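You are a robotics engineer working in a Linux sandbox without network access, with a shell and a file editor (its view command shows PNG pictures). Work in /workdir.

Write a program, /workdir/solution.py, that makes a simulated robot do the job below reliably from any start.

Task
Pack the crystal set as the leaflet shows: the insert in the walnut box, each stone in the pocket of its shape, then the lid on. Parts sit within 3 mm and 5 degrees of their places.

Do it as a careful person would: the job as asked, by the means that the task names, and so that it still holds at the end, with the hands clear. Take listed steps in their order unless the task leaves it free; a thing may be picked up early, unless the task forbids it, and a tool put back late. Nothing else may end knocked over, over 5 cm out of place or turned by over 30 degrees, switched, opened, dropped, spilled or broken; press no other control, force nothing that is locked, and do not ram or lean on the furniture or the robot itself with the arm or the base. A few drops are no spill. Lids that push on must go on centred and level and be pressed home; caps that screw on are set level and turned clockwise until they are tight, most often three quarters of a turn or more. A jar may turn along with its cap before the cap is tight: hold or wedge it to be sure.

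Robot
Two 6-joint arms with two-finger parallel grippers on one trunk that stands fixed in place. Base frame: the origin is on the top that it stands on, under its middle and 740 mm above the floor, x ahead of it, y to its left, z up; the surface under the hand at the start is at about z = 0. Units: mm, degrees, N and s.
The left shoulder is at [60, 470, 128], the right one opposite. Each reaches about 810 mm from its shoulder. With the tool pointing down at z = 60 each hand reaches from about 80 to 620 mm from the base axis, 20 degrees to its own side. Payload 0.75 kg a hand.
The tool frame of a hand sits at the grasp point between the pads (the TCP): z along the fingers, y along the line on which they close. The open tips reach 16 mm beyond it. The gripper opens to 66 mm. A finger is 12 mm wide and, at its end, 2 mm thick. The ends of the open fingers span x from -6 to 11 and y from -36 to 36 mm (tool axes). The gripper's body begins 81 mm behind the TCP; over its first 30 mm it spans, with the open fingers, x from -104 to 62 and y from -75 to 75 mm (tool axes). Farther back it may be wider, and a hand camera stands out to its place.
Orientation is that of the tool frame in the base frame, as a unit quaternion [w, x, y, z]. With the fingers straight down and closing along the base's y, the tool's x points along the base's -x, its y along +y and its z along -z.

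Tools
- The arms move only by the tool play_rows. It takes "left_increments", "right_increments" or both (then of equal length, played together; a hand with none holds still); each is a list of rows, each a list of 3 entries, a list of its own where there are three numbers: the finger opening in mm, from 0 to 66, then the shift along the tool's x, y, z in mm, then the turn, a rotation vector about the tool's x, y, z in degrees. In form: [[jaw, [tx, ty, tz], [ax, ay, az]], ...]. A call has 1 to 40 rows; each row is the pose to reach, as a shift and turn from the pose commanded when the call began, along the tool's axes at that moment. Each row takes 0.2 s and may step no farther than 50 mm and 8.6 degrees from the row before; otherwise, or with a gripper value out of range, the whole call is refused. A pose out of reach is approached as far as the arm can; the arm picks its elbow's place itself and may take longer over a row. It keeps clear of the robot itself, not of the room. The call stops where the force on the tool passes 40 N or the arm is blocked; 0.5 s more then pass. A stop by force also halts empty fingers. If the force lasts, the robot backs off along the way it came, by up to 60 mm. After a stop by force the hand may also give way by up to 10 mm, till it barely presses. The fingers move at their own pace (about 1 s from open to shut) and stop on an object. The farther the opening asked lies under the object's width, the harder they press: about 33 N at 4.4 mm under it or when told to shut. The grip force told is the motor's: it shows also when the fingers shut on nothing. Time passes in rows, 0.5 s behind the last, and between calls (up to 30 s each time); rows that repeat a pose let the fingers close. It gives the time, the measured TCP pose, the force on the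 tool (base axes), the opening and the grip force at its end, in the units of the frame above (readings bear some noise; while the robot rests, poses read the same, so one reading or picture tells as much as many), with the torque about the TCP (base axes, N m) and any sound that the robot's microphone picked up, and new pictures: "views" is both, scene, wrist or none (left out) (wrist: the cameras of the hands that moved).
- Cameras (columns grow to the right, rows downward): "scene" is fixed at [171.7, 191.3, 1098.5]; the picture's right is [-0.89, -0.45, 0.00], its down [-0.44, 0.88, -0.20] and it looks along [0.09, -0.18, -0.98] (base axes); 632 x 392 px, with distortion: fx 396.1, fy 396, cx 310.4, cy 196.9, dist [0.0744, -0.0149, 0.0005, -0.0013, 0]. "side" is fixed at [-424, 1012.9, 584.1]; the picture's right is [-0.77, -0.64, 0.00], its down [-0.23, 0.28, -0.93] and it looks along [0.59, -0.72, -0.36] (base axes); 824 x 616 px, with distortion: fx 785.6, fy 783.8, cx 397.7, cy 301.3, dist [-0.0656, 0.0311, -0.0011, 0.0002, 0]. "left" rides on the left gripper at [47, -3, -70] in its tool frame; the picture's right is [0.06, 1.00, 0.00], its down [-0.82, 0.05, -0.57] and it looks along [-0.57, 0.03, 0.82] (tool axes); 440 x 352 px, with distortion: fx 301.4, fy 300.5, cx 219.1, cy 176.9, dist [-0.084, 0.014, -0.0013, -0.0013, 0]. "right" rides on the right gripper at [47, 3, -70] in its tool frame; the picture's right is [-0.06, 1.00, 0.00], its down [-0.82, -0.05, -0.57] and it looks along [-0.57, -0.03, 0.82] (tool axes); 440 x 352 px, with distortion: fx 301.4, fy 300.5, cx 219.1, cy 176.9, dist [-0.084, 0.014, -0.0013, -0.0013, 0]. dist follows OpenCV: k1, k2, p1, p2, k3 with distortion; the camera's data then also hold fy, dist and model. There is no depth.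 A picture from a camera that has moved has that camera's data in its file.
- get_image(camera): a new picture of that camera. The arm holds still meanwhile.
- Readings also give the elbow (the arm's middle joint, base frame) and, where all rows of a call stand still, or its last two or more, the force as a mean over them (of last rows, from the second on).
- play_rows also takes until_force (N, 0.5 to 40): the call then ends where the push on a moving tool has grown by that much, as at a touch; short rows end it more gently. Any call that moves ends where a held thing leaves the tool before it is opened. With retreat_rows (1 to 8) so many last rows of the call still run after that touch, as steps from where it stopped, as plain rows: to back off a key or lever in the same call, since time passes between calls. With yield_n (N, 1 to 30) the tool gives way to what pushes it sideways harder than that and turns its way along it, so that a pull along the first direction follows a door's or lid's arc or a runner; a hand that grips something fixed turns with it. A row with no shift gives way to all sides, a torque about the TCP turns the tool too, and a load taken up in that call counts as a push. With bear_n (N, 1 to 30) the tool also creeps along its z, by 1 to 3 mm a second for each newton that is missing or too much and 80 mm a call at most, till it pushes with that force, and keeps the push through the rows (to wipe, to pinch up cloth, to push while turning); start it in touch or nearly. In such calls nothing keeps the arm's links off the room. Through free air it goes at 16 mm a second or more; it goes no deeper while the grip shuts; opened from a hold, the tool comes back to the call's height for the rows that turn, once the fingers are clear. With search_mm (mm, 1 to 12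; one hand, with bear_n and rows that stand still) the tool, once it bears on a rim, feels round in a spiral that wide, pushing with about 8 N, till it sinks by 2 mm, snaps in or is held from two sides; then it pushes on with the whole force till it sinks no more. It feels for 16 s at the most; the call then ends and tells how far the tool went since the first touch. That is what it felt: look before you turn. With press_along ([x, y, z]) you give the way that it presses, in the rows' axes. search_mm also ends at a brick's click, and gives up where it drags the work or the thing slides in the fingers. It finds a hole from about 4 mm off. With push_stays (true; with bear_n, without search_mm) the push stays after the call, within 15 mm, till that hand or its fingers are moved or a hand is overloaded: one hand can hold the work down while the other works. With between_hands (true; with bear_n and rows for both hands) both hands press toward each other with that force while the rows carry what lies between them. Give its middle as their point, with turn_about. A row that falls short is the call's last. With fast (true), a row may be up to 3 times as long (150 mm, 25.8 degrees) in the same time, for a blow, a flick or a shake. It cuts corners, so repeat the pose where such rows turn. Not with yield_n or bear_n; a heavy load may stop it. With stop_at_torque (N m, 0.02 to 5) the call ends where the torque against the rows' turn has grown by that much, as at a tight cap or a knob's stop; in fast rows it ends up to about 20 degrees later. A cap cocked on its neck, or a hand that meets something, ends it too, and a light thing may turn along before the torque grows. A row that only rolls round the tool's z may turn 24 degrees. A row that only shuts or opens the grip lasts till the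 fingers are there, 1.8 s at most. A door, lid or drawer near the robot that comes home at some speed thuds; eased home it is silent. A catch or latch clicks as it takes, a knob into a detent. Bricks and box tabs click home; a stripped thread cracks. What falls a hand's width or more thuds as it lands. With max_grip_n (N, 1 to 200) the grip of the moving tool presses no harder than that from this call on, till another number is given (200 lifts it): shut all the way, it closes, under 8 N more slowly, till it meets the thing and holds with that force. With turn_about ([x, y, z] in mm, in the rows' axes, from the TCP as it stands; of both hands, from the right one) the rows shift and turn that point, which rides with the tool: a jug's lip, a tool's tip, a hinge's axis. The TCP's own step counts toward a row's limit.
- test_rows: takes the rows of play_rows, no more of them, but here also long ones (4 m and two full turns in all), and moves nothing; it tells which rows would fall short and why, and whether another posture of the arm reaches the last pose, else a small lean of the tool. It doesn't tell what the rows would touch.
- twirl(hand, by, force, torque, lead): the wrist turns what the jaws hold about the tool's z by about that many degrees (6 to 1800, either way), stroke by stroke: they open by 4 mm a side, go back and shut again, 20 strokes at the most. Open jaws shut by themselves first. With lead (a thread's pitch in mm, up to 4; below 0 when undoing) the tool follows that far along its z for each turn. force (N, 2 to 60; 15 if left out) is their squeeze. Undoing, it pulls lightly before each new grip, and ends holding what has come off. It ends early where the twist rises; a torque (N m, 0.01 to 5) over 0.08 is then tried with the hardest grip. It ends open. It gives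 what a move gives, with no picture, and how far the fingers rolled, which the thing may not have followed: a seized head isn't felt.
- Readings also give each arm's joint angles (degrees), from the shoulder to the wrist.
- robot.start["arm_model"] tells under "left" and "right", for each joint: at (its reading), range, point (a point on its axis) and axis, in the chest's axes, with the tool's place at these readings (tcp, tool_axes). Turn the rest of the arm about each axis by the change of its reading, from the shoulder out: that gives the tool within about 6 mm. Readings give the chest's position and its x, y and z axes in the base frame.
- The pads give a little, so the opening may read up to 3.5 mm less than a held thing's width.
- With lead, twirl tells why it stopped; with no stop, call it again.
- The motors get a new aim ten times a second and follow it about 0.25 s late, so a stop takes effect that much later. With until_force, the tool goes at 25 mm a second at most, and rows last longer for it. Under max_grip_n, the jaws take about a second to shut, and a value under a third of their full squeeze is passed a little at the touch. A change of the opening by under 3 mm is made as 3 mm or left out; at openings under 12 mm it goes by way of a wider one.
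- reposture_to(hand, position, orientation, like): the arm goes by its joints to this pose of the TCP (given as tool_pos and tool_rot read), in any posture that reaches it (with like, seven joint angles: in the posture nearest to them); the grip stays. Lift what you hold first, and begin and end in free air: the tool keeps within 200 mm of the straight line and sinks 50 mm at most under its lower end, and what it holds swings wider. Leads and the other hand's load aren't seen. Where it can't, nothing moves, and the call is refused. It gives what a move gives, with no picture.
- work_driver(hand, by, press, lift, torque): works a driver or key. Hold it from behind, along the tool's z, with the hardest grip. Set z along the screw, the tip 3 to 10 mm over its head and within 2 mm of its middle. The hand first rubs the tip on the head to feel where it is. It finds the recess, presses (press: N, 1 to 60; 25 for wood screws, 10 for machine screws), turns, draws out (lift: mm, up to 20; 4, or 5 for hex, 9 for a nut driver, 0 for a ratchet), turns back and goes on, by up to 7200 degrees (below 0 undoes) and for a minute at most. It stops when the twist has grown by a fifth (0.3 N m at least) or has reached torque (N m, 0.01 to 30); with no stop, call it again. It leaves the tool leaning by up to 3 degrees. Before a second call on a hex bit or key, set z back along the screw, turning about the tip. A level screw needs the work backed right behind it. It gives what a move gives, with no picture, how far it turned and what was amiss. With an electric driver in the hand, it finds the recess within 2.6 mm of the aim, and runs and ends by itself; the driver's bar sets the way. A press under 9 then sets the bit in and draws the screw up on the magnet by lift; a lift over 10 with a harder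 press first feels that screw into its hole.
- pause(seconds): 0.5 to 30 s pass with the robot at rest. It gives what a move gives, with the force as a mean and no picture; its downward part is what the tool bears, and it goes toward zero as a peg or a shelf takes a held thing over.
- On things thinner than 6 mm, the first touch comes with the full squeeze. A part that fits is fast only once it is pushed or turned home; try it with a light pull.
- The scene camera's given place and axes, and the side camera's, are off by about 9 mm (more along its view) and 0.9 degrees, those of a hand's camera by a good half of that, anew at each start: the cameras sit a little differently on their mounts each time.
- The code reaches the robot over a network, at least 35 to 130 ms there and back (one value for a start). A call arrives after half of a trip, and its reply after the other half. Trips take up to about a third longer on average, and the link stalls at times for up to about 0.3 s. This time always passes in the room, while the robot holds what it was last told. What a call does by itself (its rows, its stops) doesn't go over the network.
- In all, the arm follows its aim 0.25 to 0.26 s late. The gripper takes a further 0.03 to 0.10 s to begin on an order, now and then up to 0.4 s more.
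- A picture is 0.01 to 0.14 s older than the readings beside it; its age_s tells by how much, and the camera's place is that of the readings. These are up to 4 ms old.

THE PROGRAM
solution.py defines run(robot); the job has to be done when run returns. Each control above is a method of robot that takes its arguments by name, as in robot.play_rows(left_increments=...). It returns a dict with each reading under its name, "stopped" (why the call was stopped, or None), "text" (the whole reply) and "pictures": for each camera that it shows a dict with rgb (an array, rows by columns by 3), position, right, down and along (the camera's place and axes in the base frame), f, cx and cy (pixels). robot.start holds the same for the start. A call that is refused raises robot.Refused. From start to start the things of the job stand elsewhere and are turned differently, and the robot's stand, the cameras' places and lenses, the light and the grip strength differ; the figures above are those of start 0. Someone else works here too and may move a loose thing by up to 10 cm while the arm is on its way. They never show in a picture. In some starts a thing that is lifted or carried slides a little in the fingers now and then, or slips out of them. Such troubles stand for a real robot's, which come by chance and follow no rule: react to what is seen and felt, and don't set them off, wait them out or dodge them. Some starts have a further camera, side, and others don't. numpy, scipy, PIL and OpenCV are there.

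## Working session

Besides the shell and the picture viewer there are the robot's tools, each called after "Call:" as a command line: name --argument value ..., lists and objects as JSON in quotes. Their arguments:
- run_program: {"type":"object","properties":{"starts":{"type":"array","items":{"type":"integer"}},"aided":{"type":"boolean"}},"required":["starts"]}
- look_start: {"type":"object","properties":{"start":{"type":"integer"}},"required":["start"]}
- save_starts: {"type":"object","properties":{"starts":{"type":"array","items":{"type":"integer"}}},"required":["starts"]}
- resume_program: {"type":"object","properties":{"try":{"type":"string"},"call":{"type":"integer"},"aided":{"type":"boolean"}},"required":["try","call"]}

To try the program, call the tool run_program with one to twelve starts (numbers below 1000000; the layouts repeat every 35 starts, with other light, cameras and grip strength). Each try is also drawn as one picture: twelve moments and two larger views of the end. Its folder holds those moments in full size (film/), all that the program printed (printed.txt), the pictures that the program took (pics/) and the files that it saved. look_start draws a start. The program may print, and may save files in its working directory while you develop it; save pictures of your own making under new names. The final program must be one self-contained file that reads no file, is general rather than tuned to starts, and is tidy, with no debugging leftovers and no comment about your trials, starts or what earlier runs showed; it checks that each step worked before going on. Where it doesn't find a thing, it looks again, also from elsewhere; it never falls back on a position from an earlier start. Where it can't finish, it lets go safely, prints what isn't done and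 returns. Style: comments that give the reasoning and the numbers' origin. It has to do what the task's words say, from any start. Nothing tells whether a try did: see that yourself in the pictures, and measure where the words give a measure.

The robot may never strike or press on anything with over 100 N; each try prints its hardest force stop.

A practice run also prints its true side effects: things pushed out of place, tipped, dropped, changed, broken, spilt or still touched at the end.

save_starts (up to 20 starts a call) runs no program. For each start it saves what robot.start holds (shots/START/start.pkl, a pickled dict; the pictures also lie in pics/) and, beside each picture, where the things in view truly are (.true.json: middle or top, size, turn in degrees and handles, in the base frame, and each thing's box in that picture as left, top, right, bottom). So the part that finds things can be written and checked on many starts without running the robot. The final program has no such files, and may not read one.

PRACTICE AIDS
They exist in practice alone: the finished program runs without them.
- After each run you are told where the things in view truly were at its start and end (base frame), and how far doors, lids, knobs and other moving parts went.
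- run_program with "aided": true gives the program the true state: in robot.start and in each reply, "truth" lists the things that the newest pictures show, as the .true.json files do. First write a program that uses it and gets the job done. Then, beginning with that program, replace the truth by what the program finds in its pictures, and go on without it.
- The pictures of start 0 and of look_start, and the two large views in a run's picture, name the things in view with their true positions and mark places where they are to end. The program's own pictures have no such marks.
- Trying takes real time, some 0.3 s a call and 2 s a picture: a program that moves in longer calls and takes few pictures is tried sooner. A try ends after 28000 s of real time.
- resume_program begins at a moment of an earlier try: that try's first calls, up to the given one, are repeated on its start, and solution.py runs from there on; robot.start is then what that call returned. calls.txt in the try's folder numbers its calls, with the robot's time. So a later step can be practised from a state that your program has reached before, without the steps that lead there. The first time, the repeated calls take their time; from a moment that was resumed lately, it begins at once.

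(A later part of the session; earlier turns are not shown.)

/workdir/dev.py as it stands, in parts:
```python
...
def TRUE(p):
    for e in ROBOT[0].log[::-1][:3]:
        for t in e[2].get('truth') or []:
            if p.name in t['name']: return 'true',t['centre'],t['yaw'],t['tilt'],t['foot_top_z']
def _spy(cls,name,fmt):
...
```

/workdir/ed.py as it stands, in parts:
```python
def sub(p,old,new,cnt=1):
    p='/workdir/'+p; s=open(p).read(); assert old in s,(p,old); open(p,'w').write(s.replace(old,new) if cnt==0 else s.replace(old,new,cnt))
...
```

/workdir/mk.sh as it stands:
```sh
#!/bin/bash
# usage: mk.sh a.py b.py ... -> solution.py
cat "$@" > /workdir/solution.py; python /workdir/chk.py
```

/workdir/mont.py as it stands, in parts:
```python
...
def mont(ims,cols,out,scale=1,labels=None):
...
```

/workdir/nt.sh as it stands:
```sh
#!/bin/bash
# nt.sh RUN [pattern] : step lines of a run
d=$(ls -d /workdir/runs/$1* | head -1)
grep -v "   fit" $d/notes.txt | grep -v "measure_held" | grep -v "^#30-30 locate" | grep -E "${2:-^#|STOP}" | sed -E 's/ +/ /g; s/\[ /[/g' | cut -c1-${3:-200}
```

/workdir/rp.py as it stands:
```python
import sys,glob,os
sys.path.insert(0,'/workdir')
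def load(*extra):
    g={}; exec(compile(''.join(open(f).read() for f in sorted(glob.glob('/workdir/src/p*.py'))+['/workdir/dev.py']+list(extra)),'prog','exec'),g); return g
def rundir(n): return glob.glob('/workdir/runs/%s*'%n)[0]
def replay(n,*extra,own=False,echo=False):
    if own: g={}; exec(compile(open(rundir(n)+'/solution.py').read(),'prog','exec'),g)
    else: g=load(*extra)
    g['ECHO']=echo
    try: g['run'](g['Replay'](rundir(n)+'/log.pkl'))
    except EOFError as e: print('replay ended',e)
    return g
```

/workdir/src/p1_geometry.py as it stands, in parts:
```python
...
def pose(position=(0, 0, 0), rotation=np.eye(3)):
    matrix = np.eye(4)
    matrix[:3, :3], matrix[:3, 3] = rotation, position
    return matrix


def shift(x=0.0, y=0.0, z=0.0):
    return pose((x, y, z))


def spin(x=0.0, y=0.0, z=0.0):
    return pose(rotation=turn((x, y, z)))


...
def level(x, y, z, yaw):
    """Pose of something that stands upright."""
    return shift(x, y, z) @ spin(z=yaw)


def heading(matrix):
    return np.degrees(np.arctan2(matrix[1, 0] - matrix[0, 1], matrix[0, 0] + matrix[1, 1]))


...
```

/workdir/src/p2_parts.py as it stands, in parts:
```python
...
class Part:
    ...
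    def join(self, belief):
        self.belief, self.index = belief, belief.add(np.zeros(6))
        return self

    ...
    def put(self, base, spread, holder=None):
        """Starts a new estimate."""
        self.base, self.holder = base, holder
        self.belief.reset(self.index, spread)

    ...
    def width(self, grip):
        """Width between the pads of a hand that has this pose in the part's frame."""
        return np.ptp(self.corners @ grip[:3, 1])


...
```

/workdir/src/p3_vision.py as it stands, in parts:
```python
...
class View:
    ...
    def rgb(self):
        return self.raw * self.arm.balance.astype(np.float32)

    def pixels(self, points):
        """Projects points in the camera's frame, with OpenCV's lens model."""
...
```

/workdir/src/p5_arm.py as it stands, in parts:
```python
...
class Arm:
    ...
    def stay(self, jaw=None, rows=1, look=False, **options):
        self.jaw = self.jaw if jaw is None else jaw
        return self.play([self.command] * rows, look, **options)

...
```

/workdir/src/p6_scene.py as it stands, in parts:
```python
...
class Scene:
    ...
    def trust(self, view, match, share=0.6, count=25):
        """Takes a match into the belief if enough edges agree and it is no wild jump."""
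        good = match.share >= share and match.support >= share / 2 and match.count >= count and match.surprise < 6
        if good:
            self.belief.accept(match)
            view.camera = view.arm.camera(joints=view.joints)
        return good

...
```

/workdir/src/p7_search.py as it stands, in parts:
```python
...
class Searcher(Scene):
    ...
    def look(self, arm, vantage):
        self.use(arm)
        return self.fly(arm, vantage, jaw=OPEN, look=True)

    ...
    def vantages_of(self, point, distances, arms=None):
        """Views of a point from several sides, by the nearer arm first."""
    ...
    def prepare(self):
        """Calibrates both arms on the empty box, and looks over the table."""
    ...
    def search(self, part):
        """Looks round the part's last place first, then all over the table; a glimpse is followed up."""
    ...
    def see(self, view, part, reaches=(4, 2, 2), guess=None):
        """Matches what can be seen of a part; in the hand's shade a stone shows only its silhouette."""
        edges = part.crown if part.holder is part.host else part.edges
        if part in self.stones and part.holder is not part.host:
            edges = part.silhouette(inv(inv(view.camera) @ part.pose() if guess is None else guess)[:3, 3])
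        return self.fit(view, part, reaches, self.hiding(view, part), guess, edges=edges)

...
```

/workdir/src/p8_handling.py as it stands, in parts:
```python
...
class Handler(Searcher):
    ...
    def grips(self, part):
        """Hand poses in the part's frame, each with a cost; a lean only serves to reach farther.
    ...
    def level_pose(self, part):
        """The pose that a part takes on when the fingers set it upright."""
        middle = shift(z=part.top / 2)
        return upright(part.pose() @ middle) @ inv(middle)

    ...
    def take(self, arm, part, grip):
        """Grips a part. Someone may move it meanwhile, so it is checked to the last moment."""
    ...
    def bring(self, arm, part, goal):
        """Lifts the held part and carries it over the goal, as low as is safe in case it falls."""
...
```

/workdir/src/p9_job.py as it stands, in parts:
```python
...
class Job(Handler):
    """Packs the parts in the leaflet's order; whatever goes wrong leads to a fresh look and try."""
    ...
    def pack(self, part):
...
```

```bash
cd /workdir && cat src/p8_handling.py; cat sm.py fp.py tr.py sl.py ed.py
```

```text
# ---------------------------------------------------------------------------- handling things

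TURNING_PLACE = (280, 250)  # a long part can swing round here, clear of leaflet, pole and arm's foot
TOUCH, PUSH = 2.5, 6.0      # N; coming down freely, the force reading varies by about 1 N
FIRM = 32.0                 # N; push fits take up to 25 N, and the robot stops at 40 N
STIFFNESS = 2.5             # N for each mm that the command lies below what the hand touches
# Where to feel for an opening that leaves 1 mm of play: no point within 3.3 mm is 1 mm from these.
FEELING_SPOTS = np.vstack([[0, 0], regular(6, 1.3), regular(10, 2.6)])


def grip_pose(x, y, z, yaw, pitch=0.0):
    """Hand pose that puts the middle between the fingertips on a point."""
    return hand_pose(x, y, z, yaw, pitch) @ shift(-FINGER_MIDDLE, 0, -FINGER_TIP)


def giving_way(arm):
    """A sideways step that eases the drag which a push sets up, as the arm's joints yield unequally."""
    return -extra(0.2 * arm.force[:2], 0.5, 1.5)


class Handler(Searcher):
    """Picks parts up, carries them and sets them into their places."""

    def grips(self, part):
        """Hand poses in the part's frame, each with a cost; a lean only serves to reach farther.

        The tips sit high enough for the part to enter its place by 5 mm or more, and low
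        enough to keep their hold if it slides by 6 mm.
        """
        if part in self.stones:
            spots = [(0, part.grip_y, z - part.pointed, line + 90, cost) for line in part.grip_lines for z, cost in ((8.5, 0), (12, 3))]
        else:
            spots = [(x, 0, 10 if part is self.insert else 15, 0, abs(x) / 2) for x in (0, -20, 20)]
        return [(cost + abs(pitch), grip_pose(x, y, z, yaw + flip, pitch))
                for x, y, z, yaw, cost in spots for flip in (0, 180) for pitch in (0, -10, 10, -20, 20)]

    def room(self, part, place, grip, opening):
        """Gap between the fingers and whatever else is in their way, leaving out what the part is set in."""
        fingers, gaps = [apply(place @ grip, finger) for finger in finger_ends(opening)], [20.0]
        for other in self.parts + [self.box, self.cradle]:
            if other is not part and other.base is not None:
                body = other.body()
                if other in self.stones or gap(apply(place, part.corners), body) > -3:
                    gaps += [gap(finger, body) for finger in fingers if body[:, 2].max() > finger[:, 2].min() - 1.5]
        return min(gaps)

    def opening_for(self, part, place, grip):
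        """As wide as the neighbours allow, so that the fingers pass the part without brushing it."""
        openings = [min(part.width(grip) + margin, OPEN) for margin in (20, 15, 11, 8, 6)]
        return next((opening for opening in openings if self.room(part, place, grip, opening) > 2), openings[-1])

    def cost(self, arm, part, grip, place):
        """How awkward it is to hold a part at a place; infinite if the arm cannot do it."""
        hand = place @ grip
        if not (arm.can_reach(hand) and arm.can_reach(shift(z=50) @ hand)):
            return np.inf
        crowding = max(0.0, 2 - self.room(part, place, grip, min(part.width(grip) + 11, OPEN)))
        return 4 * crowding + abs(arm.joints_for(hand)[5]) / 30

    def plans(self, part, start, goals, grips):
        """All ways (cost, arm, grip, goal) to take a part from the start to a goal, the best first."""
        plans = []
        for arm in (self.left, self.right):
            for cost, grip in grips:
                cost += self.cost(arm, part, grip, start)
                if cost < np.inf:
                    plans += [(cost + self.cost(arm, part, grip, goal), arm, grip, goal) for goal in goals]
        return sorted((plan for plan in plans if plan[0] < np.inf), key=lambda plan: plan[0])

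    def level_pose(self, part):
        """The pose that a part takes on when the fingers set it upright."""
        middle = shift(z=part.top / 2)
        return upright(part.pose() @ middle) @ inv(middle)

    def sink(self, arm, hand):
        """Centres the hand over a pose and lets it down in steps too short to push hard on anything."""
        for count in range(16):
            error = amiss(arm.pose(), hand)
            if arm.stopped or arm.force[2] > 1.5 * PUSH or (error[2] < 1.8 and (norm(error[:2]) < 1.2 or count > 11)):
                break
            down = np.clip(error[2] - 1, 0, 6) * (norm(error[:2]) < 1.6 or count > 4)
            arm.nudge(np.r_[extra(error[:2], 0.5, 3), -down, 0, 0, 0], arm.pose()[:3, 3])
        return amiss(arm.pose(), hand)[2]

    def take(self, arm, part, grip):
        """Grips a part. Someone may move it meanwhile, so it is checked to the last moment."""
        def check(view):
            if not self.track(view, part, standing(0.5, 0.5, 0.1)):
                raise Mishap(f"the {part.name} is not where it was")
            return self.level_pose(part) @ grip

        self.use(arm)
        opening = self.opening_for(part, self.level_pose(part), grip)
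        clear = shift(z=part.top - apply(grip, (FINGER_MIDDLE, 0, FINGER_TIP))[2] + 9)
        hand = check(self.fly(arm, shift(z=28) @ clear @ self.level_pose(part) @ grip, jaw=opening, look=True))
        hand = check(arm.go(clear @ hand, pace=SLOW, look=True))
        if self.sink(arm, hand) > 5:
            raise Mishap(f"the hand does not get down to the {part.name}")
        arm.relax()
        self.sink(arm, check(arm.stay(look=True)))
        # Stone takes any squeeze; wood and plastic get what holds their weight with a wide margin.
        arm.stay(0, rows=2, max_grip_n=30 if part in self.stones else 20)
        # The pads give by up to 3.5 mm.
        if not -4.5 < arm.opening - part.width(grip) < 2:
            arm.stay(opening, rows=2)
            raise Mishap(f"the fingers did not get the {part.name}")
        if part.pose()[2, 3] < TRAY_FLOOR + 2 and tilt(part.pose()) < 2 and gap(part.body(), self.cradle.body()) > 0:
            part.home = upright(part.pose())
        held = inv(arm.pose()) @ part.pose()
        held[1, 3] = inv(grip)[1, 3]                        # the fingers have centred it
        part.put(held, (1.5, 1, 1, 1, 1, 3), arm)

    def holds(self, arm, part):
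        """The slimmest stone is 19 mm wide."""
        return part.holder is arm and arm.opening > 12 and "left the tool" not in str(arm.stopped)

    def carry(self, arm, part, *places, pace=CARRY, look=False):
        """Moves the held part through these poses; with a look, finds out how it lies in the hand."""
        view = arm.go(*(place @ inv(part.local()) for place in places), pace=pace, look=look)
        if not self.holds(arm, part):
            raise Mishap(f"the {part.name} has slipped out of the fingers")
        if arm.stopped:
            raise Mishap(f"the way of the {part.name} is blocked")
        if look:
            part.in_sight = self.measure_held(view, part)
        return view

    def measure_held(self, view, part):
        """Mostly the part has not stirred; but it may have slid, swung or turned between the pads."""
        swing = 0.3 if part in self.stones else 0.1
        self.belief.loosen(part.index, (0.2, 0.1, 0.2, swing, swing, swing))
        match = self.see(view, part)
        if match.share < 0.85 or match.support < 0.6 or match.surprise > 5:
            self.belief.loosen(part.index, (3, 3, 3, 5, 5, 8))
            pads = shift(FINGER_MIDDLE, 0, 10)
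            moves = [shift(x, 0, z) @ spin(y=angle) for x in (0, -4, 4) for z in (0, 4, 8) for angle in (0, -8, 8)]
            moves += [shift(z=z) @ spin(z=angle) for z in (0, 4) for angle in (-12, 12) if part in self.stones]
            guesses = [inv(view.arm.mount()) @ pads @ move @ inv(pads) @ part.local() for move in moves]
            moved = max((self.see(view, part, (8, 4, 2, 2), guess) for guess in guesses), key=Match.merit)
            if moved.merit() > 1.15 * match.merit() or match.surprise > 5:
                match = moved
        return self.trust(view, match)

    def bring(self, arm, part, goal):
        """Lifts the held part and carries it over the goal, as low as is safe in case it falls."""
        # The joints' play makes the hand dip by up to 10 mm on the way.
        height = 13 + max(other.body()[:, 2].max() for other in self.parts + [self.box] if other is not part and other.base is not None)
        start, end = (level(*place[:2, 3], height, heading(place)) for place in (part.pose(), goal))
        self.carry(arm, part, pose(start[:3, 3], part.pose()[:3, :3]), pace=SLOW, look=True)
        if part in self.stones:
            route = [level(330, start[1, 3], height, heading(start))] * bool(start[0, 3] > 350)
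        else:
            route = [level(*TURNING_PLACE, height, heading(place)) for place in (start, end)] * bool(abs(amiss(start, end)[5]) > 10)
        return self.carry(arm, part, *route, end, look=True)

    def lower(self, arm, part, goal, depth):
        """Lets the held part down till it is home, and feels for the opening if it lands on the rim.

        Even with the command at rest the hand wanders by about 1 mm, as much as the play. In touch
        it stands still, and a light push makes the part sink as soon as it slides over the opening.
        """
        tips = min(apply(inv(part.local()), finger)[:, 2].min() for finger in finger_ends(0))
        lowest = max(-2.5, depth - tips + 1.5)              # the fingertips stay above the rim
        idle, spot, tries, waits = arm.force[2], 0, 0, 0
        for _ in range(100):
            error = amiss(part.pose(), goal)
            height, push = error[2], arm.force[2] - idle
            if not self.holds(arm, part):
                raise Mishap(f"the {part.name} has slipped out of the fingers")
            # A tight fit resists more the deeper it is in, by up to about 2 N a millimetre.
            wanted = min(PUSH + 4 * max(0.0, depth - height), FIRM)
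            inside = height < depth - 3.5
            if height < lowest + 0.5 or (height < 1 and push > PUSH) or (inside and (arm.stopped or push > FIRM - 4)):
                return
            if arm.stopped:
                break
            error[:2] -= FEELING_SPOTS[spot]
            step = np.r_[extra(error[:2], 0.35, 1.5), -np.clip((wanted - push) / STIFFNESS, -1.5, min(2.5, height - lowest + 0.5)), 0, 0,
                         0.7 * extra(error[5:], np.degrees(0.3 / part.outline.max()), 0.5)]
            if push > wanted - TOUCH and not inside:
                tries += 1
                if norm(error[:2]) < 0.5 or tries > 5:
                    spot, tries = spot + 1, 0
                    if spot == len(FEELING_SPOTS):
                        break
            elif height > depth + 0.5 and push < TOUCH:
                step[3:5] = 0.5 * extra(error[3:5], 0.4, 1)
                if height > depth + 2:
                    idle += push / 2
                if norm(error[:2]) > 0.7 and waits < 5:
                    step[2], waits = -np.clip(height - depth - 2, 0, 2.5), waits + (height < depth + 3)
            elif height < depth - 1.5:
                step[:2], step[5] = giving_way(arm), 0
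            arm.nudge(step, part.pose()[:3, 3])
        raise Mishap(f"the {part.name} does not go down into its place")

    def press(self, arm, part, x):
        """Presses a part home with the fingertips, set on its top at this x."""
        self.use(arm)
        place, top = part.host.pose() @ self.place_of(part), part.pose()
        # On the pointed stone the tips come to rest on the facets, a third of the way down.
        spots = [grip_pose(x, 0, (2 * part.height + part.top) / 3, yaw, pitch) for pitch in (0, -10, 10, -20, 20) for yaw in (0, 180)]
        spot = min(spots, key=lambda spot: self.cost(arm, part, spot, place) + 10 * tilt(FINGERS_DOWN @ spot))
        hand = level(*(top @ spot)[:3, 3], heading(top)) @ pose(rotation=spot[:3, :3])
        self.fly(arm, shift(z=28) @ hand, jaw=8 if part in self.stones else 28)
        arm.go(shift(z=8) @ hand, pace=SLOW)
        self.sink(arm, shift(z=2) @ hand)
        firm = FIRM / 2 if part in self.stones else FIRM
        for _ in range(20):
            push = arm.force[2]
            if arm.stopped or push > firm - 2 or amiss(arm.pose(), place @ spot)[2] < -4:
                break
            sideways = giving_way(arm) if push > PUSH else extra(amiss(arm.pose(), hand)[:2], 0.7, 1.5)
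            arm.nudge(np.r_[sideways, -min(4.0, (firm + 1 - push) / STIFFNESS / 1.3), 0, 0, 0], arm.pose()[:3, 3])
        off = amiss(arm.pose(), place @ spot)
        part.put(shift(*amiss(arm.pose(), hand)[:2], max(0.0, off[2])) @ level(*top[:2, 3], place[2, 3], heading(top)), np.full(6, 2.0))
        arm.relax()
        return arm.go(shift(z=45) @ hand, pace=SLOW, look=True)

    def release(self, arm, part):
        """Opens the fingers and draws them straight up; returns the view from there."""
        opening = self.opening_for(part, part.pose(), inv(part.local()))
        arm.relax()
        part.put(part.pose(), np.full(6, 2.0))
        arm.stay(opening, rows=2)
        return arm.go(shift(z=45) @ arm.pose(), pace=SLOW, look=True)

    def set_down(self, arm, part, goal):
        """Stands the held part on a bare surface."""
        self.bring(arm, part, goal)
        self.carry(arm, part, shift(z=6) @ goal, pace=SLOW)
        idle = arm.force[2]
        for _ in range(8):
            if arm.force[2] - idle < TOUCH and part.pose()[2, 3] > goal[2, 3] - 1.5:
                arm.nudge(np.array([0, 0, -2.0, 0, 0, 0]), part.pose()[:3, 3])
        view = self.release(arm, part)
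        part.put(level(*part.pose()[:2, 3], goal[2, 3], heading(part.pose())), standing(1.5, 2))
        self.track(view, part, np.zeros(6))

    def seat(self, arm, part, goal):
        """Sets the held part into its place, and tells whether it is then seen to be there."""
        place = inv(part.host.pose()) @ goal
        self.track_box(self.bring(arm, part, goal))
        for clearance in (16, 7):
            self.track_box(self.carry(arm, part, shift(z=part.depth + clearance) @ part.host.pose() @ place, pace=SLOW, look=True))
        if not part.in_sight:
            raise Mishap(f"the {part.name} cannot be made out in the hand")
        self.lower(arm, part, part.host.pose() @ place, part.depth)
        if not self.settle(arm, part, self.release(arm, part)):
            raise Mishap(f"the {part.name} is not seen to sit in its place")

    def settle(self, arm, part, *views):
        """Tells whether a part is seen in its place; if it has entered but sticks, presses it home."""
        for presses in range(6):
            off = self.measure(part, self.views_of(part, arm, *views))
            if off is None:
                break
            lifts = apply(off, at_height(part.outline, 0))[:, 2]
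            if lifts.max() > part.depth - 1.5 or norm(off[:2, 3]) > 6:
                break
            # Stones drop in by themselves; insert and lid are tight, and are pressed at least once.
            limit = 2.5 if part in self.stones or presses > 2 else 1.4 if presses else -np.inf
            if lifts.max() < limit:
                part.packed = True
                return True
            # The webs between the pockets lie 20, 60 and 100 mm from the middle.
            x = 0 if part in self.stones else np.sign(off[2, 0]) * (100 if abs(off[2, 0]) * part.outline.max() > 3 - presses else 20)
            views = [self.press(arm, part, x)]
        part.put(part.pose(), np.full(6, 2.0))
        return False

    def views_of(self, part, arm, *at_hand):
        """Pictures of a part's place, taken only as they are asked for."""
        yield from at_hand
        place = part.host.pose() @ part.place
        if part in self.stones:
            vantages = self.vantages_of(apply(place, (0, 0, part.top)), (150, 160, 160, 200), [arm])
        else:
            ends = [self.vantages_of(apply(place, (x, 0, part.top)), (230, 230, 230), [arm]) for x in (70, -70)]
            vantages = [vantage for pair in zip(ends[0], ends[1][::-1]) for vantage in pair]
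        for vantage in vantages:
            yield self.look(*vantage)
"""sm.py RUNPREFIX... : one line per run with the final true offsets (aided runs) and what was printed"""
import sys,glob,pickle,re,numpy as np
for d in sorted(set(sum([glob.glob('/workdir/runs/%s*'%a) for a in sys.argv[1:]],[]))):
    print(d.split('/')[-1], '|'.join(l.strip().replace('; looking again','').replace('the ','') for l in open(d+'/printed.txt'))[:600])
"""fp.py RUN name call[,call..] [own] [crop] : last fit of that part at each call -> tmp/a.png"""
import sys,pickle,os
from rp import *
from mont import *
def crop(g,m,size=70,scale=4,dots=True):
    c=m.view.pixels(g['apply'](m.placed,[[0,0,15]]))[0]
    im=g['picture'](m,scale) if dots else cv2.resize(np.clip(m.view.rgb[:,:,::-1],0,255).astype(np.uint8),None,fx=scale,fy=scale,interpolation=cv2.INTER_CUBIC)
    im=cv2.copyMakeBorder(im,400,400,400,400,0); x,y=(np.clip(c,0,m.view.size)*scale).astype(int)+400; h=size*scale//2
    im=im[y-h:y+h,x-h:x+h].copy(); cv2.putText(im,f'c{m.call} {m.name} {m.count} {m.share:.2f}/{m.support:.2f}',(3,14),0,.45,(255,255,0),1,cv2.LINE_AA); return im
if __name__=='__main__':
    g=replay(sys.argv[1],own='own' in sys.argv); ims=[]
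    for item in sys.argv[2].split(';'):
        name,calls=item.split(':')
        for c in map(int,calls.split(',')):
            ms=[m for m in g['FITS'] if m.name==name and m.call==c]
            if not ms: print('none',name,c); continue
            m=max(ms,key=lambda m:m.merit())
            ims+= [crop(g,m,110,3),crop(g,m,110,3,False)] if 'crop' in sys.argv else [g['picture'](m,1 if 'small' in sys.argv else 2)]
    mont(ims,4 if 'crop' in sys.argv else 3 if 'small' in sys.argv else 2,'tmp/a.png')
import sys,pickle,numpy as np
from rp import rundir
L=pickle.load(open(rundir(sys.argv[1])+'/log.pkl','rb')); last={}; thr=float(sys.argv[2]) if len(sys.argv)>2 else 5
for i,(n,k,r) in enumerate(L):
    for t in r.get('truth') or []:
        nm=t['name']
        if 'bead' in nm or 'leaflet' in nm: continue
        p=np.array(t['centre'])
        if nm in last and np.linalg.norm(p-last[nm][1])>thr and (len(sys.argv)<4 or sys.argv[3] in nm): print(i,r['time'],nm,'c',last[nm][0],last[nm][1],'->',p,t['yaw'],t['tilt'],'L',r['left_tool_pos'],'R',r['right_tool_pos'])
        last[nm]=(i,p)
"""sl.py RUN... : true slides in the fingers (change of the part's centre in the read tool frame while gripped) and drops"""
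import sys,pickle,glob,numpy as np
from scipy.spatial.transform import Rotation as R
for d in sorted(sum([glob.glob('/workdir/runs/%s*'%a) for a in sys.argv[1:]],[])):
    L=pickle.load(open(d+'/log.pkl','rb')); last={}; out=[]
    for i,(n,k,r) in enumerate(L):
        if 'left the tool' in str(r.get('stopped')): out.append(f'c{i} DROP')
        for s in('left','right'):
            if s+'_grip_force' not in r: continue
            if r[s+'_grip_force']<8 or r[s+'_grip_width']<10: last.pop(s,None); continue
            p=np.array(r[s+'_tool_pos']); Q=R.from_quat(np.roll(r[s+'_tool_rot'],-1))
            T=[t for t in r.get('truth') or [] if np.linalg.norm(np.array(t['centre'])-p)<45 and 'box' not in t['name'] and 'tray' not in t['name']]
            if not T: continue
            t=min(T,key=lambda t:np.linalg.norm(np.array(t['centre'])-p)); v=Q.inv().apply(np.array(t['centre'])-p)
            if s in last and last[s][0]==t['name'] and abs(v-last[s][1]).max()>2.6: out.append(f"c{i} {t['name'].split()[-1]} {np.round(v-last[s][1]).astype(int)} z{t['centre'][2]:.0f}")
            last[s]=(t['name'],v)
    print(d.split('/')[-1],'; '.join(out))
def sub(p,old,new,cnt=1):
    p='/workdir/'+p; s=open(p).read(); assert old in s,(p,old); open(p,'w').write(s.replace(old,new) if cnt==0 else s.replace(old,new,cnt))
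def between(p,a,b,new):
    p='/workdir/'+p; s=open(p).read(); i=s.index(a); j=s.index(b,i) if b else len(s); open(p,'w').write(s[:i]+new+s[j:])
P1,P2,P3,P4,P5,P6,P7,P8,P9=['src/p%s.py'%n for n in('1_geometry','2_parts','3_vision','4_belief','5_arm','6_scene','7_search','8_handling','9_job')]
```

```bash
cd /workdir && ./mk.sh src/p*.py dev.py && time python -c "
from rp import *
g=replay('015_start2')
print('\n'.join(g['NOTE'][-15:]))
"
```

```text
check ok 1605 lines
calls 35 pics 30 real 11 sim 109.3
replay ended diverged at 35
   fit274 c32 r oval n=76 sh=0.99/0.93 su=1.1 [-0.38  0.67  0.15  0.02  0.03 -1.12]
#32-32 locate oval True [ 161.77 -233.16    4.06] 134.89
   fit275 c32 r diamond n=43 sh=0.40/0.31 su=1.3 [-1.15 -2.46  0.18 -0.02  0.03  1.83]
   fit276 c32 r diamond n=76 sh=0.83/0.62 su=2.1 [-0.26  0.21  0.37  0.01  0.02 -1.97]
#32-32 locate diamond True [ 203.09 -317.6     4.12] 50.01
   fit277 c32 r amethyst n=43 sh=0.46/0.33 su=1.0 [ 1.77 -1.17  0.18 -0.02 -0.01  0.5 ]
   fit278 c32 r amethyst n=76 sh=0.90/0.78 su=1.4 [ 0.05 -0.74  0.17 -0.    0.01  2.7 ]
#32-32 locate amethyst True [ 284.25 -267.01    4.07] 34.69
   fit279 c32 l lid n=248 sh=1.00/0.99 su=2.1 [ 0.3   0.66  1.21  0.1   0.1  -2.16]
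   fit280 c32 l lid n=248 sh=1.00/0.99 su=2.2 [ 0.29  0.66  1.21  0.1   0.11 -2.16]
   fit281 c32 l lid n=248 sh=1.00/0.99 su=2.1 [-0.29 -0.66  1.21 -0.1  -0.1  -2.16]
   fit282 c32 l lid n=248 sh=1.00/0.99 su=2.2 [-0.29 -0.66  1.21 -0.1  -0.11 -2.16]
#32-32 locate lid True [253.13 338.14   0.06] 6.91
   fit283 c34 l insert n=303 sh=0.98/0.91 su=1.8 [ 0.26  0.32  1.22  0.01 -0.09 -0.03]
#32-34 take !! EOFError('diverged at 35')
real	0m11.376s
user	0m11.053s
sys	0m0.412s
```

Call:
run_program --starts '[1,7]' --aided true

```text
start 1: the program ran to its end; ended at 607 s after 409 calls; force stops 0; side effects: none; picture: runs/016_start1/film.png
truly, at the start (base frame, mm): pocket insert middle [365.0, 211.0, 11.0], turned 4.0 degrees; jasper cube middle [299.0, -310.0, 15.0], turned -80.0 degrees; carnelian drop middle [246.0, -234.0, 15.0], turned -25.0 degrees; calcite star middle [175.0, -298.0, 15.0], turned -85.0 degrees; aventurine heart middle [369.0, -245.0, 15.0], turned -130.0 degrees; amazonite oval middle [181.0, -229.0, 15.0], turned -35.0 degrees; lapis diamond middle [236.0, -304.0, 15.0], turned -120.0 degrees; amethyst point middle [307.0, -240.0, 18.0], turned -75.0 degrees; walnut lid middle [354.0, 382.0, 17.0], turned -23.0 degrees; walnut box middle [274.0, 10.0, 10.0], turned -90.0 degrees; sorting tray middle [272.0, -272.0, 5.0], turned -95.0 degrees; leaflet middle [582.0, -68.0, 133.0], turned -86.0 degrees; barrel bead middle [258.0, -509.0, 22.0], turned -90.0 degrees
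truly, at the end (base frame, mm): pocket insert middle [276.0, 8.0, 17.0], turned -90.0 degrees; jasper cube middle [276.0, 128.0, 29.0], turned 0.0 degrees; carnelian drop middle [277.0, 88.0, 29.0], turned -89.0 degrees; calcite star middle [276.0, 48.0, 29.0], turned -90.0 degrees; aventurine heart middle [275.0, 8.0, 29.0], turned -91.0 degrees; amazonite oval middle [275.0, -32.0, 29.0], turned -90.0 degrees; lapis diamond middle [276.0, -71.0, 30.0], turned -90.0 degrees; amethyst point middle [277.0, -112.0, 33.0], turned -30.0 degrees; walnut lid middle [276.0, 7.0, 37.0], turned -90.0 degrees; barrel bead middle [258.0, -509.0, 22.0], turned -90.0 degrees; sorting tray middle [272.0, -272.0, 5.0], turned -95.0 degrees; round bead middle [258.0, -565.0, 19.0], turned -90.0 degrees; wheel bead middle [314.0, -565.0, 15.0], turned -90.0 degrees; bead board middle [314.0, -565.0, 7.0], turned -90.0 degrees; faceted bead middle [370.0, -565.0, 18.0], turned -90.0 degrees; wheel bead middle [258.0, -621.0, 15.0], turned -90.0 degrees
The set is packed.
calls 410 pics 128 real 456 sim 606.5

start 7: the program ran to its end; ended at 699 s after 448 calls; force stops 0; side effects: none; picture: runs/016_start7/film.png
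truly, at the start (base frame, mm): pocket insert middle [324.0, 306.0, 11.0], turned 2.0 degrees; jasper cube middle [324.0, -251.0, 15.0], turned -78.0 degrees; carnelian drop middle [268.0, -177.0, 15.0], turned -23.0 degrees; calcite star middle [199.0, -244.0, 15.0], turned -83.0 degrees; aventurine heart middle [392.0, -184.0, 15.0], turned -128.0 degrees; amazonite oval middle [203.0, -175.0, 15.0], turned -33.0 degrees; lapis diamond middle [261.0, -248.0, 15.0], turned -118.0 degrees; amethyst point middle [330.0, -181.0, 18.0], turned -73.0 degrees; walnut lid middle [446.0, 461.0, 17.0], turned 160.0 degrees; sorting tray middle [296.0, -215.0, 5.0], turned -93.0 degrees; walnut box middle [274.0, 110.0, 10.0], turned -90.0 degrees; leaflet middle [630.0, 32.0, 133.0], turned -88.0 degrees; barrel bead middle [258.0, -409.0, 22.0], turned -90.0 degrees; faceted bead middle [370.0, -465.0, 18.0], turned -90.0 degrees; wheel bead middle [314.0, -465.0, 15.0], turned -90.0 degrees; round bead middle [258.0, -465.0, 19.0], turned -90.0 degrees
truly, at the end (base frame, mm): pocket insert middle [276.0, 110.0, 17.0], turned -90.0 degrees; jasper cube middle [276.0, 229.0, 29.0], turned 0.0 degrees; carnelian drop middle [277.0, 189.0, 29.0], turned -89.0 degrees; calcite star middle [276.0, 149.0, 29.0], turned -29.0 degrees; aventurine heart middle [275.0, 110.0, 29.0], turned -90.0 degrees; amazonite oval middle [275.0, 70.0, 29.0], turned -89.0 degrees; lapis diamond middle [276.0, 31.0, 29.0], turned -90.0 degrees; amethyst point middle [276.0, -10.0, 33.0], turned -30.0 degrees; walnut lid middle [277.0, 109.0, 37.0], turned -90.0 degrees; barrel bead middle [258.0, -409.0, 22.0], turned -90.0 degrees; round bead middle [258.0, -465.0, 19.0], turned -90.0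 degrees; wheel bead middle [314.0, -465.0, 15.0], turned -90.0 degrees; bead board middle [314.0, -465.0, 7.0], turned -90.0 degrees; wheel bead middle [258.0, -521.0, 15.0], turned -90.0 degrees; wheel bead middle [314.0, -521.0, 15.0], turned -90.0 degrees; faceted bead middle [370.0, -465.0, 18.0], turned -90.0 degrees
the star has slipped out of the fingers; looking again
The set is packed.
calls 449 pics 142 real 517 sim 698.9
```

```bash
cd /workdir && cp -r src src_old3 && ./nt.sh 016_start7 "" 170 | grep -v "^ n" | head -90; python sl.py 016
```

```text
#31-31 locate insert True [330.53 303.32 0.03] 1.25
#31-31 locate cube True [325.66 -255.59 4.09] 11.24
#31-31 locate drop True [269.87 -181.43 4.09] -23.81
#31-31 locate star True [200.58 -247.64 4.12] 36.23
#31-31 locate heart True [394.2 -190.13 4.05] -128.0
#31-31 locate oval True [204.72 -177.74 4.09] 146.0
#31-31 locate diamond True [262.13 -251.38 4.05] 61.66
#31-31 locate amethyst True [331.75 -185.94 4.05] 45.98
#31-31 locate lid True [455.46 462.05 0.02] 159.88
#31-44 take left insert w 46.4 grip [0.] off [-0.27 0.01 1.47 -0.46 -0.78 -0.56] at [329.51 303.31 -0.25]
#49-61 lower insert [-0.2 -1.89 3.54 -1.06 -0.39 0.15] [-1.6 1.9 15.7] ('true', [275.0, 108.0, 22.0], -90.0, 2, [7.0, 37.0])
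#64-66 measure insert [0.44 0.99 5.09 0.58 1.51 0.2 ] ('true', [275.0, 109.0, 22.0], -90.0, 2, [7.0, 37.0])
#66-79 press insert -100.0 ('true', [275.0, 109.0, 17.0], -90.0, 0, [6.0, 29.0])
#79-80 measure insert [0.99 1.21 1.1 0.92 -0.15 0.17] ('true', [275.0, 109.0, 17.0], -90.0, 0, [6.0, 29.0])
#80-92 press insert 20.0 ('true', [276.0, 108.0, 17.0], -90.0, 0, [6.0, 28.0])
#92-94 measure insert [1.82 1.86 0.56 0.35 -0.01 0.15] ('true', [276.0, 108.0, 17.0], -90.0, 0, [6.0, 28.0])
#94-105 take right cube w 19.8 grip [0.] off [-0.56 0.37 1.25 0.85 0.24 -0.19] at [325.16 -252.57 4.06]
#105-114 set_down cube [-0.63 0.19 0. 0. -0. 0.21]
#114-133 take left cube w 19.8 grip [0.] off [0.28 0.32 -1.2 0.68 0.27 -0.59] at [185.76 0.03 -0.04]
#137-146 lower cube [0.96 -1.1 1.26 -0.29 0.04 0.1 ] [0.6 0.5 2.2] ('true', [276.0, 227.0, 31.0], 0.0, 1, [20.0, 42.0])
#149-151 measure cube [-0.14 -0.42 0.74 0.25 -1.85 0.15] ('true', [276.0, 227.0, 30.0], 0.0, 0, [19.0, 40.0])
#151-163 take right drop w 19.8 grip [0.] off [0.94 0.05 0.63 0.12 0.23 -0.08] at [267.8 -179.6 4.36]
#163-173 set_down drop [-0.73 1.12 0.01 -0. 0. 0.19]
#173-187 take left drop w 19.8 grip [0.] off [-0.94 0.1 -2.06 0.31 -0.62 0.34] at [184.61 1.03 0.05]
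#191-197 lower drop [-0.43 -0.01 3.64 -0.15 -0.23 0.14] [0.3 -1.2 1.6] ('true', [276.0, 188.0, 34.0], -89.0, 1, [23.0, 44.0])
#200-203 measure drop [0.67 -0.64 -0.08 -1.28 -1.08 0.42] ('true', [277.0, 188.0, 30.0], -89.0, 0, [19.0, 40.0])
#203-214 take right star w 29.6 grip [0.] off [-0.48 0.04 1.42 0.1 0.52 0.04] at [199.42 -245.59 4.01]
 STOP 217 stopped in row 8 (right hand): the held thing left the tool; the commanded pose is now the measured one
#214-217 set_down !! Mishap('the star has slipped out of the fingers')
#220-220 locate star True [189.83 -0.56 0.01] 4.74
#220-229 take left star w 29.6 grip [0.] off [0.17 -0.04 0.27 -0.1 -0.83 -0.08] at [188.82 -0.92 -0.09]
#233-241 lower star [-0.09 -1.58 0.58 0.17 0.29 -0.22] [0. 1.9 2.9] ('true', [276.0, 147.0, 32.0], -30.0, 0, [21.0, 42.0])
#244-246 measure star [-0.47 0.61 2.55 0.73 -0.08 0.63] ('true', [276.0, 147.0, 30.0], -29.0, 0, [19.0, 40.0])
#246-254 press star 0 ('true', [276.0, 147.0, 29.0], -30.0, 0, [19.0, 40.0])
#254-255 measure star [-0.55 -0.74 0.17 -0.34 0.51 0.23] ('true', [276.0, 147.0, 29.0], -30.0, 0, [19.0, 40.0])
#255-270 take right heart w 26.6 grip [0.] off [0.19 -0.44 -0.53 -0.94 -1.49 0.3 ] at [394.16 -187.81 4.08]
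#270-281 set_down heart [-3.68 1.2 -0. 0. 0. 0.6 ]
#281-292 take left heart w 26.6 grip [0.] off [-0.71 -0.04 -0.44 -0.1 -0.54 0.2 ] at [183.28 1.08 -0.02]
#296-305 lower heart [-0.29 -0.37 1.37 -0.21 -0.06 -0.05] [0.8 -0.4 1.8] ('true', [275.0, 108.0, 32.0], -90.0, 1, [22.0, 43.0])
#308-311 measure heart [-0.31 0.51 -0.45 0.41 0.03 -0.13] ('true', [275.0, 108.0, 29.0], -90.0, 0, [19.0, 40.0])
#311-328 take right oval w 17.5 grip [-7.85] off [0.03 0.29 -0.48 0.71 -0.15 0.2 ] at [204.48 -176.32 4.28]
#332-337 lower oval [0.26 -0.11 2.26 -0.26 0.19 0.33] [2.2 7.5 0. ] ('true', [276.0, 68.0, 32.0], -90.0, 1, [21.0, 42.0])
#340-342 measure oval [0.69 0.79 0.17 -0.01 -0.49 0.68] ('true', [274.0, 69.0, 29.0], -90.0, 0, [19.0, 40.0])
#342-353 take right diamond w 18.2 grip [0.] off [-0.84 0.3 1.51 0.71 -0.2 0.09] at [262.16 -248.65 4.07]
#357-370 lower diamond [1.47 3.23 -0.49 1.17 -0.66 -0.06] [-1.6 -1.4 5.8] ('true', [275.0, 31.0, 30.0], -90.0, 3, [19.0, 41.0])
#373-375 measure diamond [-0.28 0.63 0.52 1.61 2.78 0.06] ('true', [275.0, 31.0, 29.0], -90.0, 0, [19.0, 40.0])
#375-384 take right amethyst w 20.5 grip [0.] off [-1.27 0.24 0.1 0.57 -0.51 -0.11] at [331.02 -183.08 4.27]
#388-397 lower amethyst [1.39 0.96 1.91 0.39 -0.04 0.12] [0.1 -1.4 2.4] ('true', [277.0, -10.0, 35.0], -30.0, 4, [20.0, 50.0])
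#400-402 measure amethyst [-0.89 0.16 1.15 0.24 3.89 -0.35] ('true', [276.0, -9.0, 33.0], -30.0, 0, [19.0, 47.0])
#402-416 take left lid w 57.4 grip [0.] off [-0.36 -0.48 0.59 -0.9 -0.05 -0.24] at [453.56 458.31 -0.3 ]
#422-430 lower lid [-0.24 -0.67 0.17 -0.35 -0.13 0.28] [0.6 -0.4 14.9] ('true', [276.0, 109.0, 40.0], -90.0, 1, [20.0, 61.0])
#433-435 measure lid [-0.31 0.64 -0.13 -0.11 -0.58 0.01] ('true', [276.0, 110.0, 37.0], -90.0, 0, [20.0, 54.0])
#435-446 press lid 20.0 ('true', [277.0, 109.0, 37.0], -90.0, 0, [20.0, 54.0])
#446-447 measure lid [0.94 0.47 0. -0.36 -0.1 0.09] ('true', [277.0, 109.0, 37.0], -90.0, 0, [20.0, 54.0])
016_start1 c43 insert [6 0 5] z54; c168 drop [-2 -9  2] z64; c265 oval [ 1 -3 -1] z62
016_start7 c106 cube [-1 -1  3] z54; c135 cube [4 3 1] z57; c189 drop [ 9  4 -2] z65; c217 DROP; c294 heart [8 4 0] z62; c330 oval [-1  4 -1] z62; c418 lid [-4 -3  2] z77; c419 lid [ 5 -4  4] z74; c420 lid [4 2 1] z72
```

```bash
cd /workdir && cat > x5.py <<'E'
def experiment(robot):
    job=Job(robot); job.prepare()
    seed=int(abs(robot.start['left_tool_pos'][0]*10+robot.start['right_tool_pos'][1]*10)); rng=np.random.default_rng(seed)
    def drop(part,places,pitch=0):
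        for place in places:
            plans=job.plans(part,job.level_pose(part),[place@spin(z=a) for a in ((0,) if part not in job.stones else range(0,360,30))],job.grips(part))
            if plans: break
        else: return
        _,arm,grip,goal=plans[0]
        try: job.take(arm,part,grip)
        except Mishap:
            job.search(part); job.take(arm,part,grip)
        job.bring(arm,part,goal)
        arm.stay(min(66,part.width(grip)+25),rows=3)
        last=part.pose(); part.put(None,np.ones(6))
        spot=np.r_[last[:2,3],20]
        for t in job.look(*job.vantages_of(spot,(290,))[0]).arm.reply['truth']:
            if part.name in t['name']: spot=np.array(t['centre'])+rng.normal(0,6,3); print(part.name,t['centre'],t['tilt'],t['foot_top_z'])
        c=len(robot.log)
        vs=job.vantages_of(spot,(170,170,170,170) if part in job.stones else (330,300,300,330))[:5]
        for v in vs:
            view=job.look(*v); job.trust(view,job.see(view,job.cradle)); DROPS.append((part,last,spot,view,v[0].reply['truth']))
        part.put(level(*spot[:2],spot[2]-10,heading(last)),np.ones(6))
    box=job.box.pose()
    mode=MODE(seed)
    if mode==0:
        job.pack(job.insert)
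        for s in job.stones[3:5]: job.pack(s)
        order=[0,1,2,5,6]; rng.shuffle(order)
        for k,(x,y) in zip(order,[(18,6),(80,2),(-50,-25),(50,-27),(120,-30)]):
            drop(job.stones[k],[box@shift(x+d,y) for d in (0,30,60)])
        drop(job.lid,[box@shift(-70,10)@spin(z=15),box@shift(-110,10)@spin(z=15)])
    else:
        order=list(range(7)); rng.shuffle(order)
        for k,(x,y) in zip(order[:5],[(-30,-31),(30,-30),(90,-31),(140,31),(60,31)]):
            drop(job.stones[k],[box@shift(x+d,y) for d in (0,30,60)])
        a,b=order[5:]
        drop(job.stones[a],[job.stones[b].pose()@shift(13,3)])
        drop(job.insert,[box@shift(-165,0)@spin(z=10)])
        drop(job.lid,[job.insert.pose()@shift(-60,38)@spin(z=8)])
DROPS=[]
MODE=lambda seed: seed%2
E
python - <<'E'
import pickle
for s in range(8,16):
    st=pickle.load(open(f'/workdir/shots/{s}/start.pkl','rb')); print(s,int(abs(st['left_tool_pos'][0]*10+st['right_tool_pos'][1]*10))%2)
E
./mk.sh src/p*.py dev.py x5.py
```

```text
8 0
9 1
10 0
11 0
12 1
13 0
14 0
15 1
check ok 1647 lines
```

Call:
run_program --starts '[8,9]' --aided true

```text
start 8: the program ran to its end; ended at 608 s after 315 calls; force stops 0; side effects: none; picture: runs/017_start8/film.png
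truly, at the start (base frame, mm): pocket insert middle [346.0, 1.0, 11.0], turned -74.0 degrees; jasper cube middle [275.0, -336.0, 15.0], turned -94.0 degrees; carnelian drop middle [241.0, -250.0, 15.0], turned -39.0 degrees; calcite star middle [157.0, -296.0, 15.0], turned -99.0 degrees; aventurine heart middle [358.0, -290.0, 15.0], turned -144.0 degrees; amazonite oval middle [179.0, -229.0, 15.0], turned -49.0 degrees; lapis diamond middle [215.0, -316.0, 15.0], turned -134.0 degrees; amethyst point middle [299.0, -271.0, 18.0], turned -89.0 degrees; walnut lid middle [279.0, 361.0, 17.0], turned -59.0 degrees; walnut box middle [224.0, 10.0, 10.0], turned -90.0 degrees; sorting tray middle [258.0, -293.0, 5.0], turned -109.0 degrees; leaflet middle [570.0, -113.0, 133.0], turned -88.0 degrees; barrel bead middle [208.0, -509.0, 22.0], turned -90.0 degrees; faceted bead middle [320.0, -565.0, 18.0], turned -90.0 degrees; wheel bead middle [264.0, -565.0, 15.0], turned -90.0 degrees; bead board middle [264.0, -565.0, 7.0], turned -90.0 degrees
truly, at the end (base frame, mm): pocket insert middle [226.0, 9.0, 17.0], turned -90.0 degrees; jasper cube middle [217.0, -13.0, 43.0], turned -4.0 degrees; carnelian drop middle [106.0, 54.0, 11.0], turned -6.0 degrees; calcite star middle [123.0, -98.0, 11.0], turned 177.0 degrees; aventurine heart middle [225.0, 9.0, 29.0], turned -90.0 degrees; amazonite oval middle [226.0, -32.0, 29.0], turned -89.0 degrees; lapis diamond middle [113.0, -68.0, 10.0], turned 77.0 degrees; amethyst point middle [232.0, -71.0, 37.0], turned -71.0 degrees; walnut lid middle [265.0, 95.0, 35.0], turned -66.0 degrees; walnut box middle [225.0, 9.0, 10.0], turned -90.0 degrees; sorting tray middle [258.0, -293.0, 5.0], turned -109.0 degrees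; leaflet middle [570.0, -113.0, 133.0], turned -88.0 degrees
cube [224.0, -13.0, 44.0] 46 [27.0, 60.0]
amethyst [232.0, -71.0, 37.0] 55 [16.0, 58.0]
drop [106.0, 54.0, 11.0] 0 [0.0, 21.0]
diamond [113.0, -69.0, 10.0] 90 [-10.0, 29.0]
star [123.0, -98.0, 11.0] 0 [0.0, 21.0]
lid [265.0, 95.0, 35.0] 24 [0.0, 69.0]
calls 316 pics 121 real 383 sim 607.5

start 9: the program crashed; ended at 85 s after 30 calls; force stops 0; side effects: none; picture: runs/017_start9/film.png
truly, at the start (base frame, mm): pocket insert middle [345.0, 40.0, 11.0], turned 111.0 degrees; jasper cube middle [341.0, -378.0, 15.0], turned -73.0 degrees; carnelian drop middle [278.0, -310.0, 15.0], turned -18.0 degrees; calcite star middle [216.0, -383.0, 15.0], turned -78.0 degrees; aventurine heart middle [402.0, -305.0, 15.0], turned -123.0 degrees; amazonite oval middle [213.0, -313.0, 15.0], turned -28.0 degrees; lapis diamond middle [278.0, -381.0, 15.0], turned -113.0 degrees; amethyst point middle [340.0, -308.0, 18.0], turned -68.0 degrees; walnut lid middle [377.0, 366.0, 17.0], turned 117.0 degrees; leaflet middle [543.0, -33.0, 133.0], turned -90.0 degrees; sorting tray middle [309.0, -345.0, 5.0], turned -88.0 degrees; walnut box middle [224.0, -40.0, 10.0], turned -90.0 degrees; faceted bead middle [320.0, -615.0, 18.0], turned -90.0 degrees; barrel bead middle [208.0, -559.0, 22.0], turned -90.0 degrees; wheel bead middle [264.0, -615.0, 15.0], turned -90.0 degrees; bead board middle [264.0, -615.0, 7.0], turned -90.0 degrees
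truly, at the end (base frame, mm): pocket insert middle [345.0, 40.0, 11.0], turned 111.0 degrees; jasper cube middle [341.0, -378.0, 15.0], turned -73.0 degrees; carnelian drop middle [278.0, -310.0, 15.0], turned -18.0 degrees; calcite star middle [216.0, -383.0, 15.0], turned -78.0 degrees; aventurine heart middle [402.0, -305.0, 15.0], turned -123.0 degrees; amazonite oval middle [213.0, -313.0, 15.0], turned -28.0 degrees; lapis diamond middle [278.0, -381.0, 15.0], turned -113.0 degrees; amethyst point middle [340.0, -308.0, 18.0], turned -68.0 degrees; walnut lid middle [377.0, 366.0, 17.0], turned 117.0 degrees; sorting tray middle [309.0, -345.0, 5.0], turned -88.0 degrees; barrel bead middle [208.0, -559.0, 22.0], turned -90.0 degrees; round bead middle [208.0, -615.0, 19.0], turned -90.0 degrees; wheel bead middle [264.0, -615.0, 15.0], turned -90.0 degrees; bead board middle [264.0, -615.0, 7.0], turned -90.0 degrees; faceted bead middle [320.0, -615.0, 18.0], turned -90.0 degrees; wheel bead middle [264.0, -671.0, 15.0], turned -90.0 degrees
calls 31 pics 27 real 54 sim 84.7
Traceback (most recent call last):
  File "solution.py", line 1576, in run
    try: (globals().get('experiment') or _real_run)(r)
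         ~~~~~~~~~~~~~~~~~~~~~~~~~~~~~~~~~~~~~~~~~~^^^
  File "solution.py", line 1641, in experiment
    drop(job.stones[k],[box@shift(x+d,y) for d in (0,30,60)])
    ~~~~^^^^^^^^^^^^^^^^^^^^^^^^^^^^^^^^^^^^^^^^^^^^^^^^^^^^^
  File "solution.py", line 1611, in drop
    plans=job.plans(part,job.level_pose(part),[place@spin(z=a) for a in ((0,) if part not in job.stones else range(0,360,30))],job.grips(part))
                         ~~~~~~~~~~~~~~^^^^^^
  File "solution.py", line 1224, in level_pose
    return upright(part.pose() @ middle) @ inv(middle)
                   ~~~~~~~~~^^
  File "solution.py", line 253, in pose
    return self.holder.pose(state) @ self.local(state) if self.holder else self.local(state)
                                                                           ~~~~~~~~~~^^^^^^^
  File "solution.py", line 250, in local
    return self.base @ twist((self.belief.mean if state is None else state)[self.index])
           ~~~~~~~~~~^~~~~~~~~~~~~~~~~~~~~~~~~~~~~~~~~~~~~~~~~~~~~~~~~~~~~~~~~~~~~~~~~~~
ValueError: matmul: Input operand 0 does not have enough dimensions (has 0, gufunc core with signature (n?,k),(k,m?)->(n?,m?) requires 1)
```

```bash
cd /workdir && python - <<'E'
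from ed import *
sub('x5.py',"        for place in places:","        if part.base is None: job.search(part)\n        for place in places:")
sub('x5.py',"        drop(job.stones[a],[job","        if job.stones[b].base is None: job.search(job.stones[b])\n        drop(job.stones[a],[job")
E
./mk.sh src/p*.py dev.py x5.py; cat > d1.py <<'E'
"""d1.py RUN : replay a drop experiment, pickle the views -> tmp/dropsRUN.pkl"""
import sys,pickle
from rp import *
from mont import *
run=sys.argv[1]
g=replay(run,own=True)
out=[]
for part,last,spot,v,truth in g['DROPS']:
    out.append(dict(name=part.name,last=last,spot=spot,raw=v.raw.astype(np.float16),balance=v.arm.balance,camera=v.camera,free=v.free,focal=v.focal,centre=v.centre,lens=v.lens,side=v.arm.side,joints=v.joints,
       truth=[t for t in truth if part.name in t['name']]))
pickle.dump(out,open(f'tmp/drops{run}.pkl','wb'))
ims=[]
for part,last,spot,v,truth in g['DROPS']:
    c=v.pixels(g['apply'](g['inv'](v.camera),spot[None]))[0].astype(int); im=np.clip(v.rgb[:,:,::-1],0,255).astype(np.uint8)
    if part.name in('lid','insert'): ims.append(cv2.resize(im,(240,240),interpolation=cv2.INTER_AREA))
    else: ims.append(cv2.resize(cv2.copyMakeBorder(im,99,99,99,99,0)[c[1]+39:c[1]+159,c[0]+39:c[0]+159],(240,240),interpolation=cv2.INTER_CUBIC))
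mont(ims,5,'tmp/a.png')
E
python d1.py 017_start8
```

```text
check ok 1649 lines
cube [224.0, -13.0, 44.0] 46 [27.0, 60.0]
amethyst [232.0, -71.0, 37.0] 55 [16.0, 58.0]
drop [106.0, 54.0, 11.0] 0 [0.0, 21.0]
diamond [113.0, -69.0, 10.0] 90 [-10.0, 29.0]
star [123.0, -98.0, 11.0] 0 [0.0, 21.0]
lid [265.0, 95.0, 35.0] 24 [0.0, 69.0]
calls 316 pics 121 real 20 sim 607.5
```

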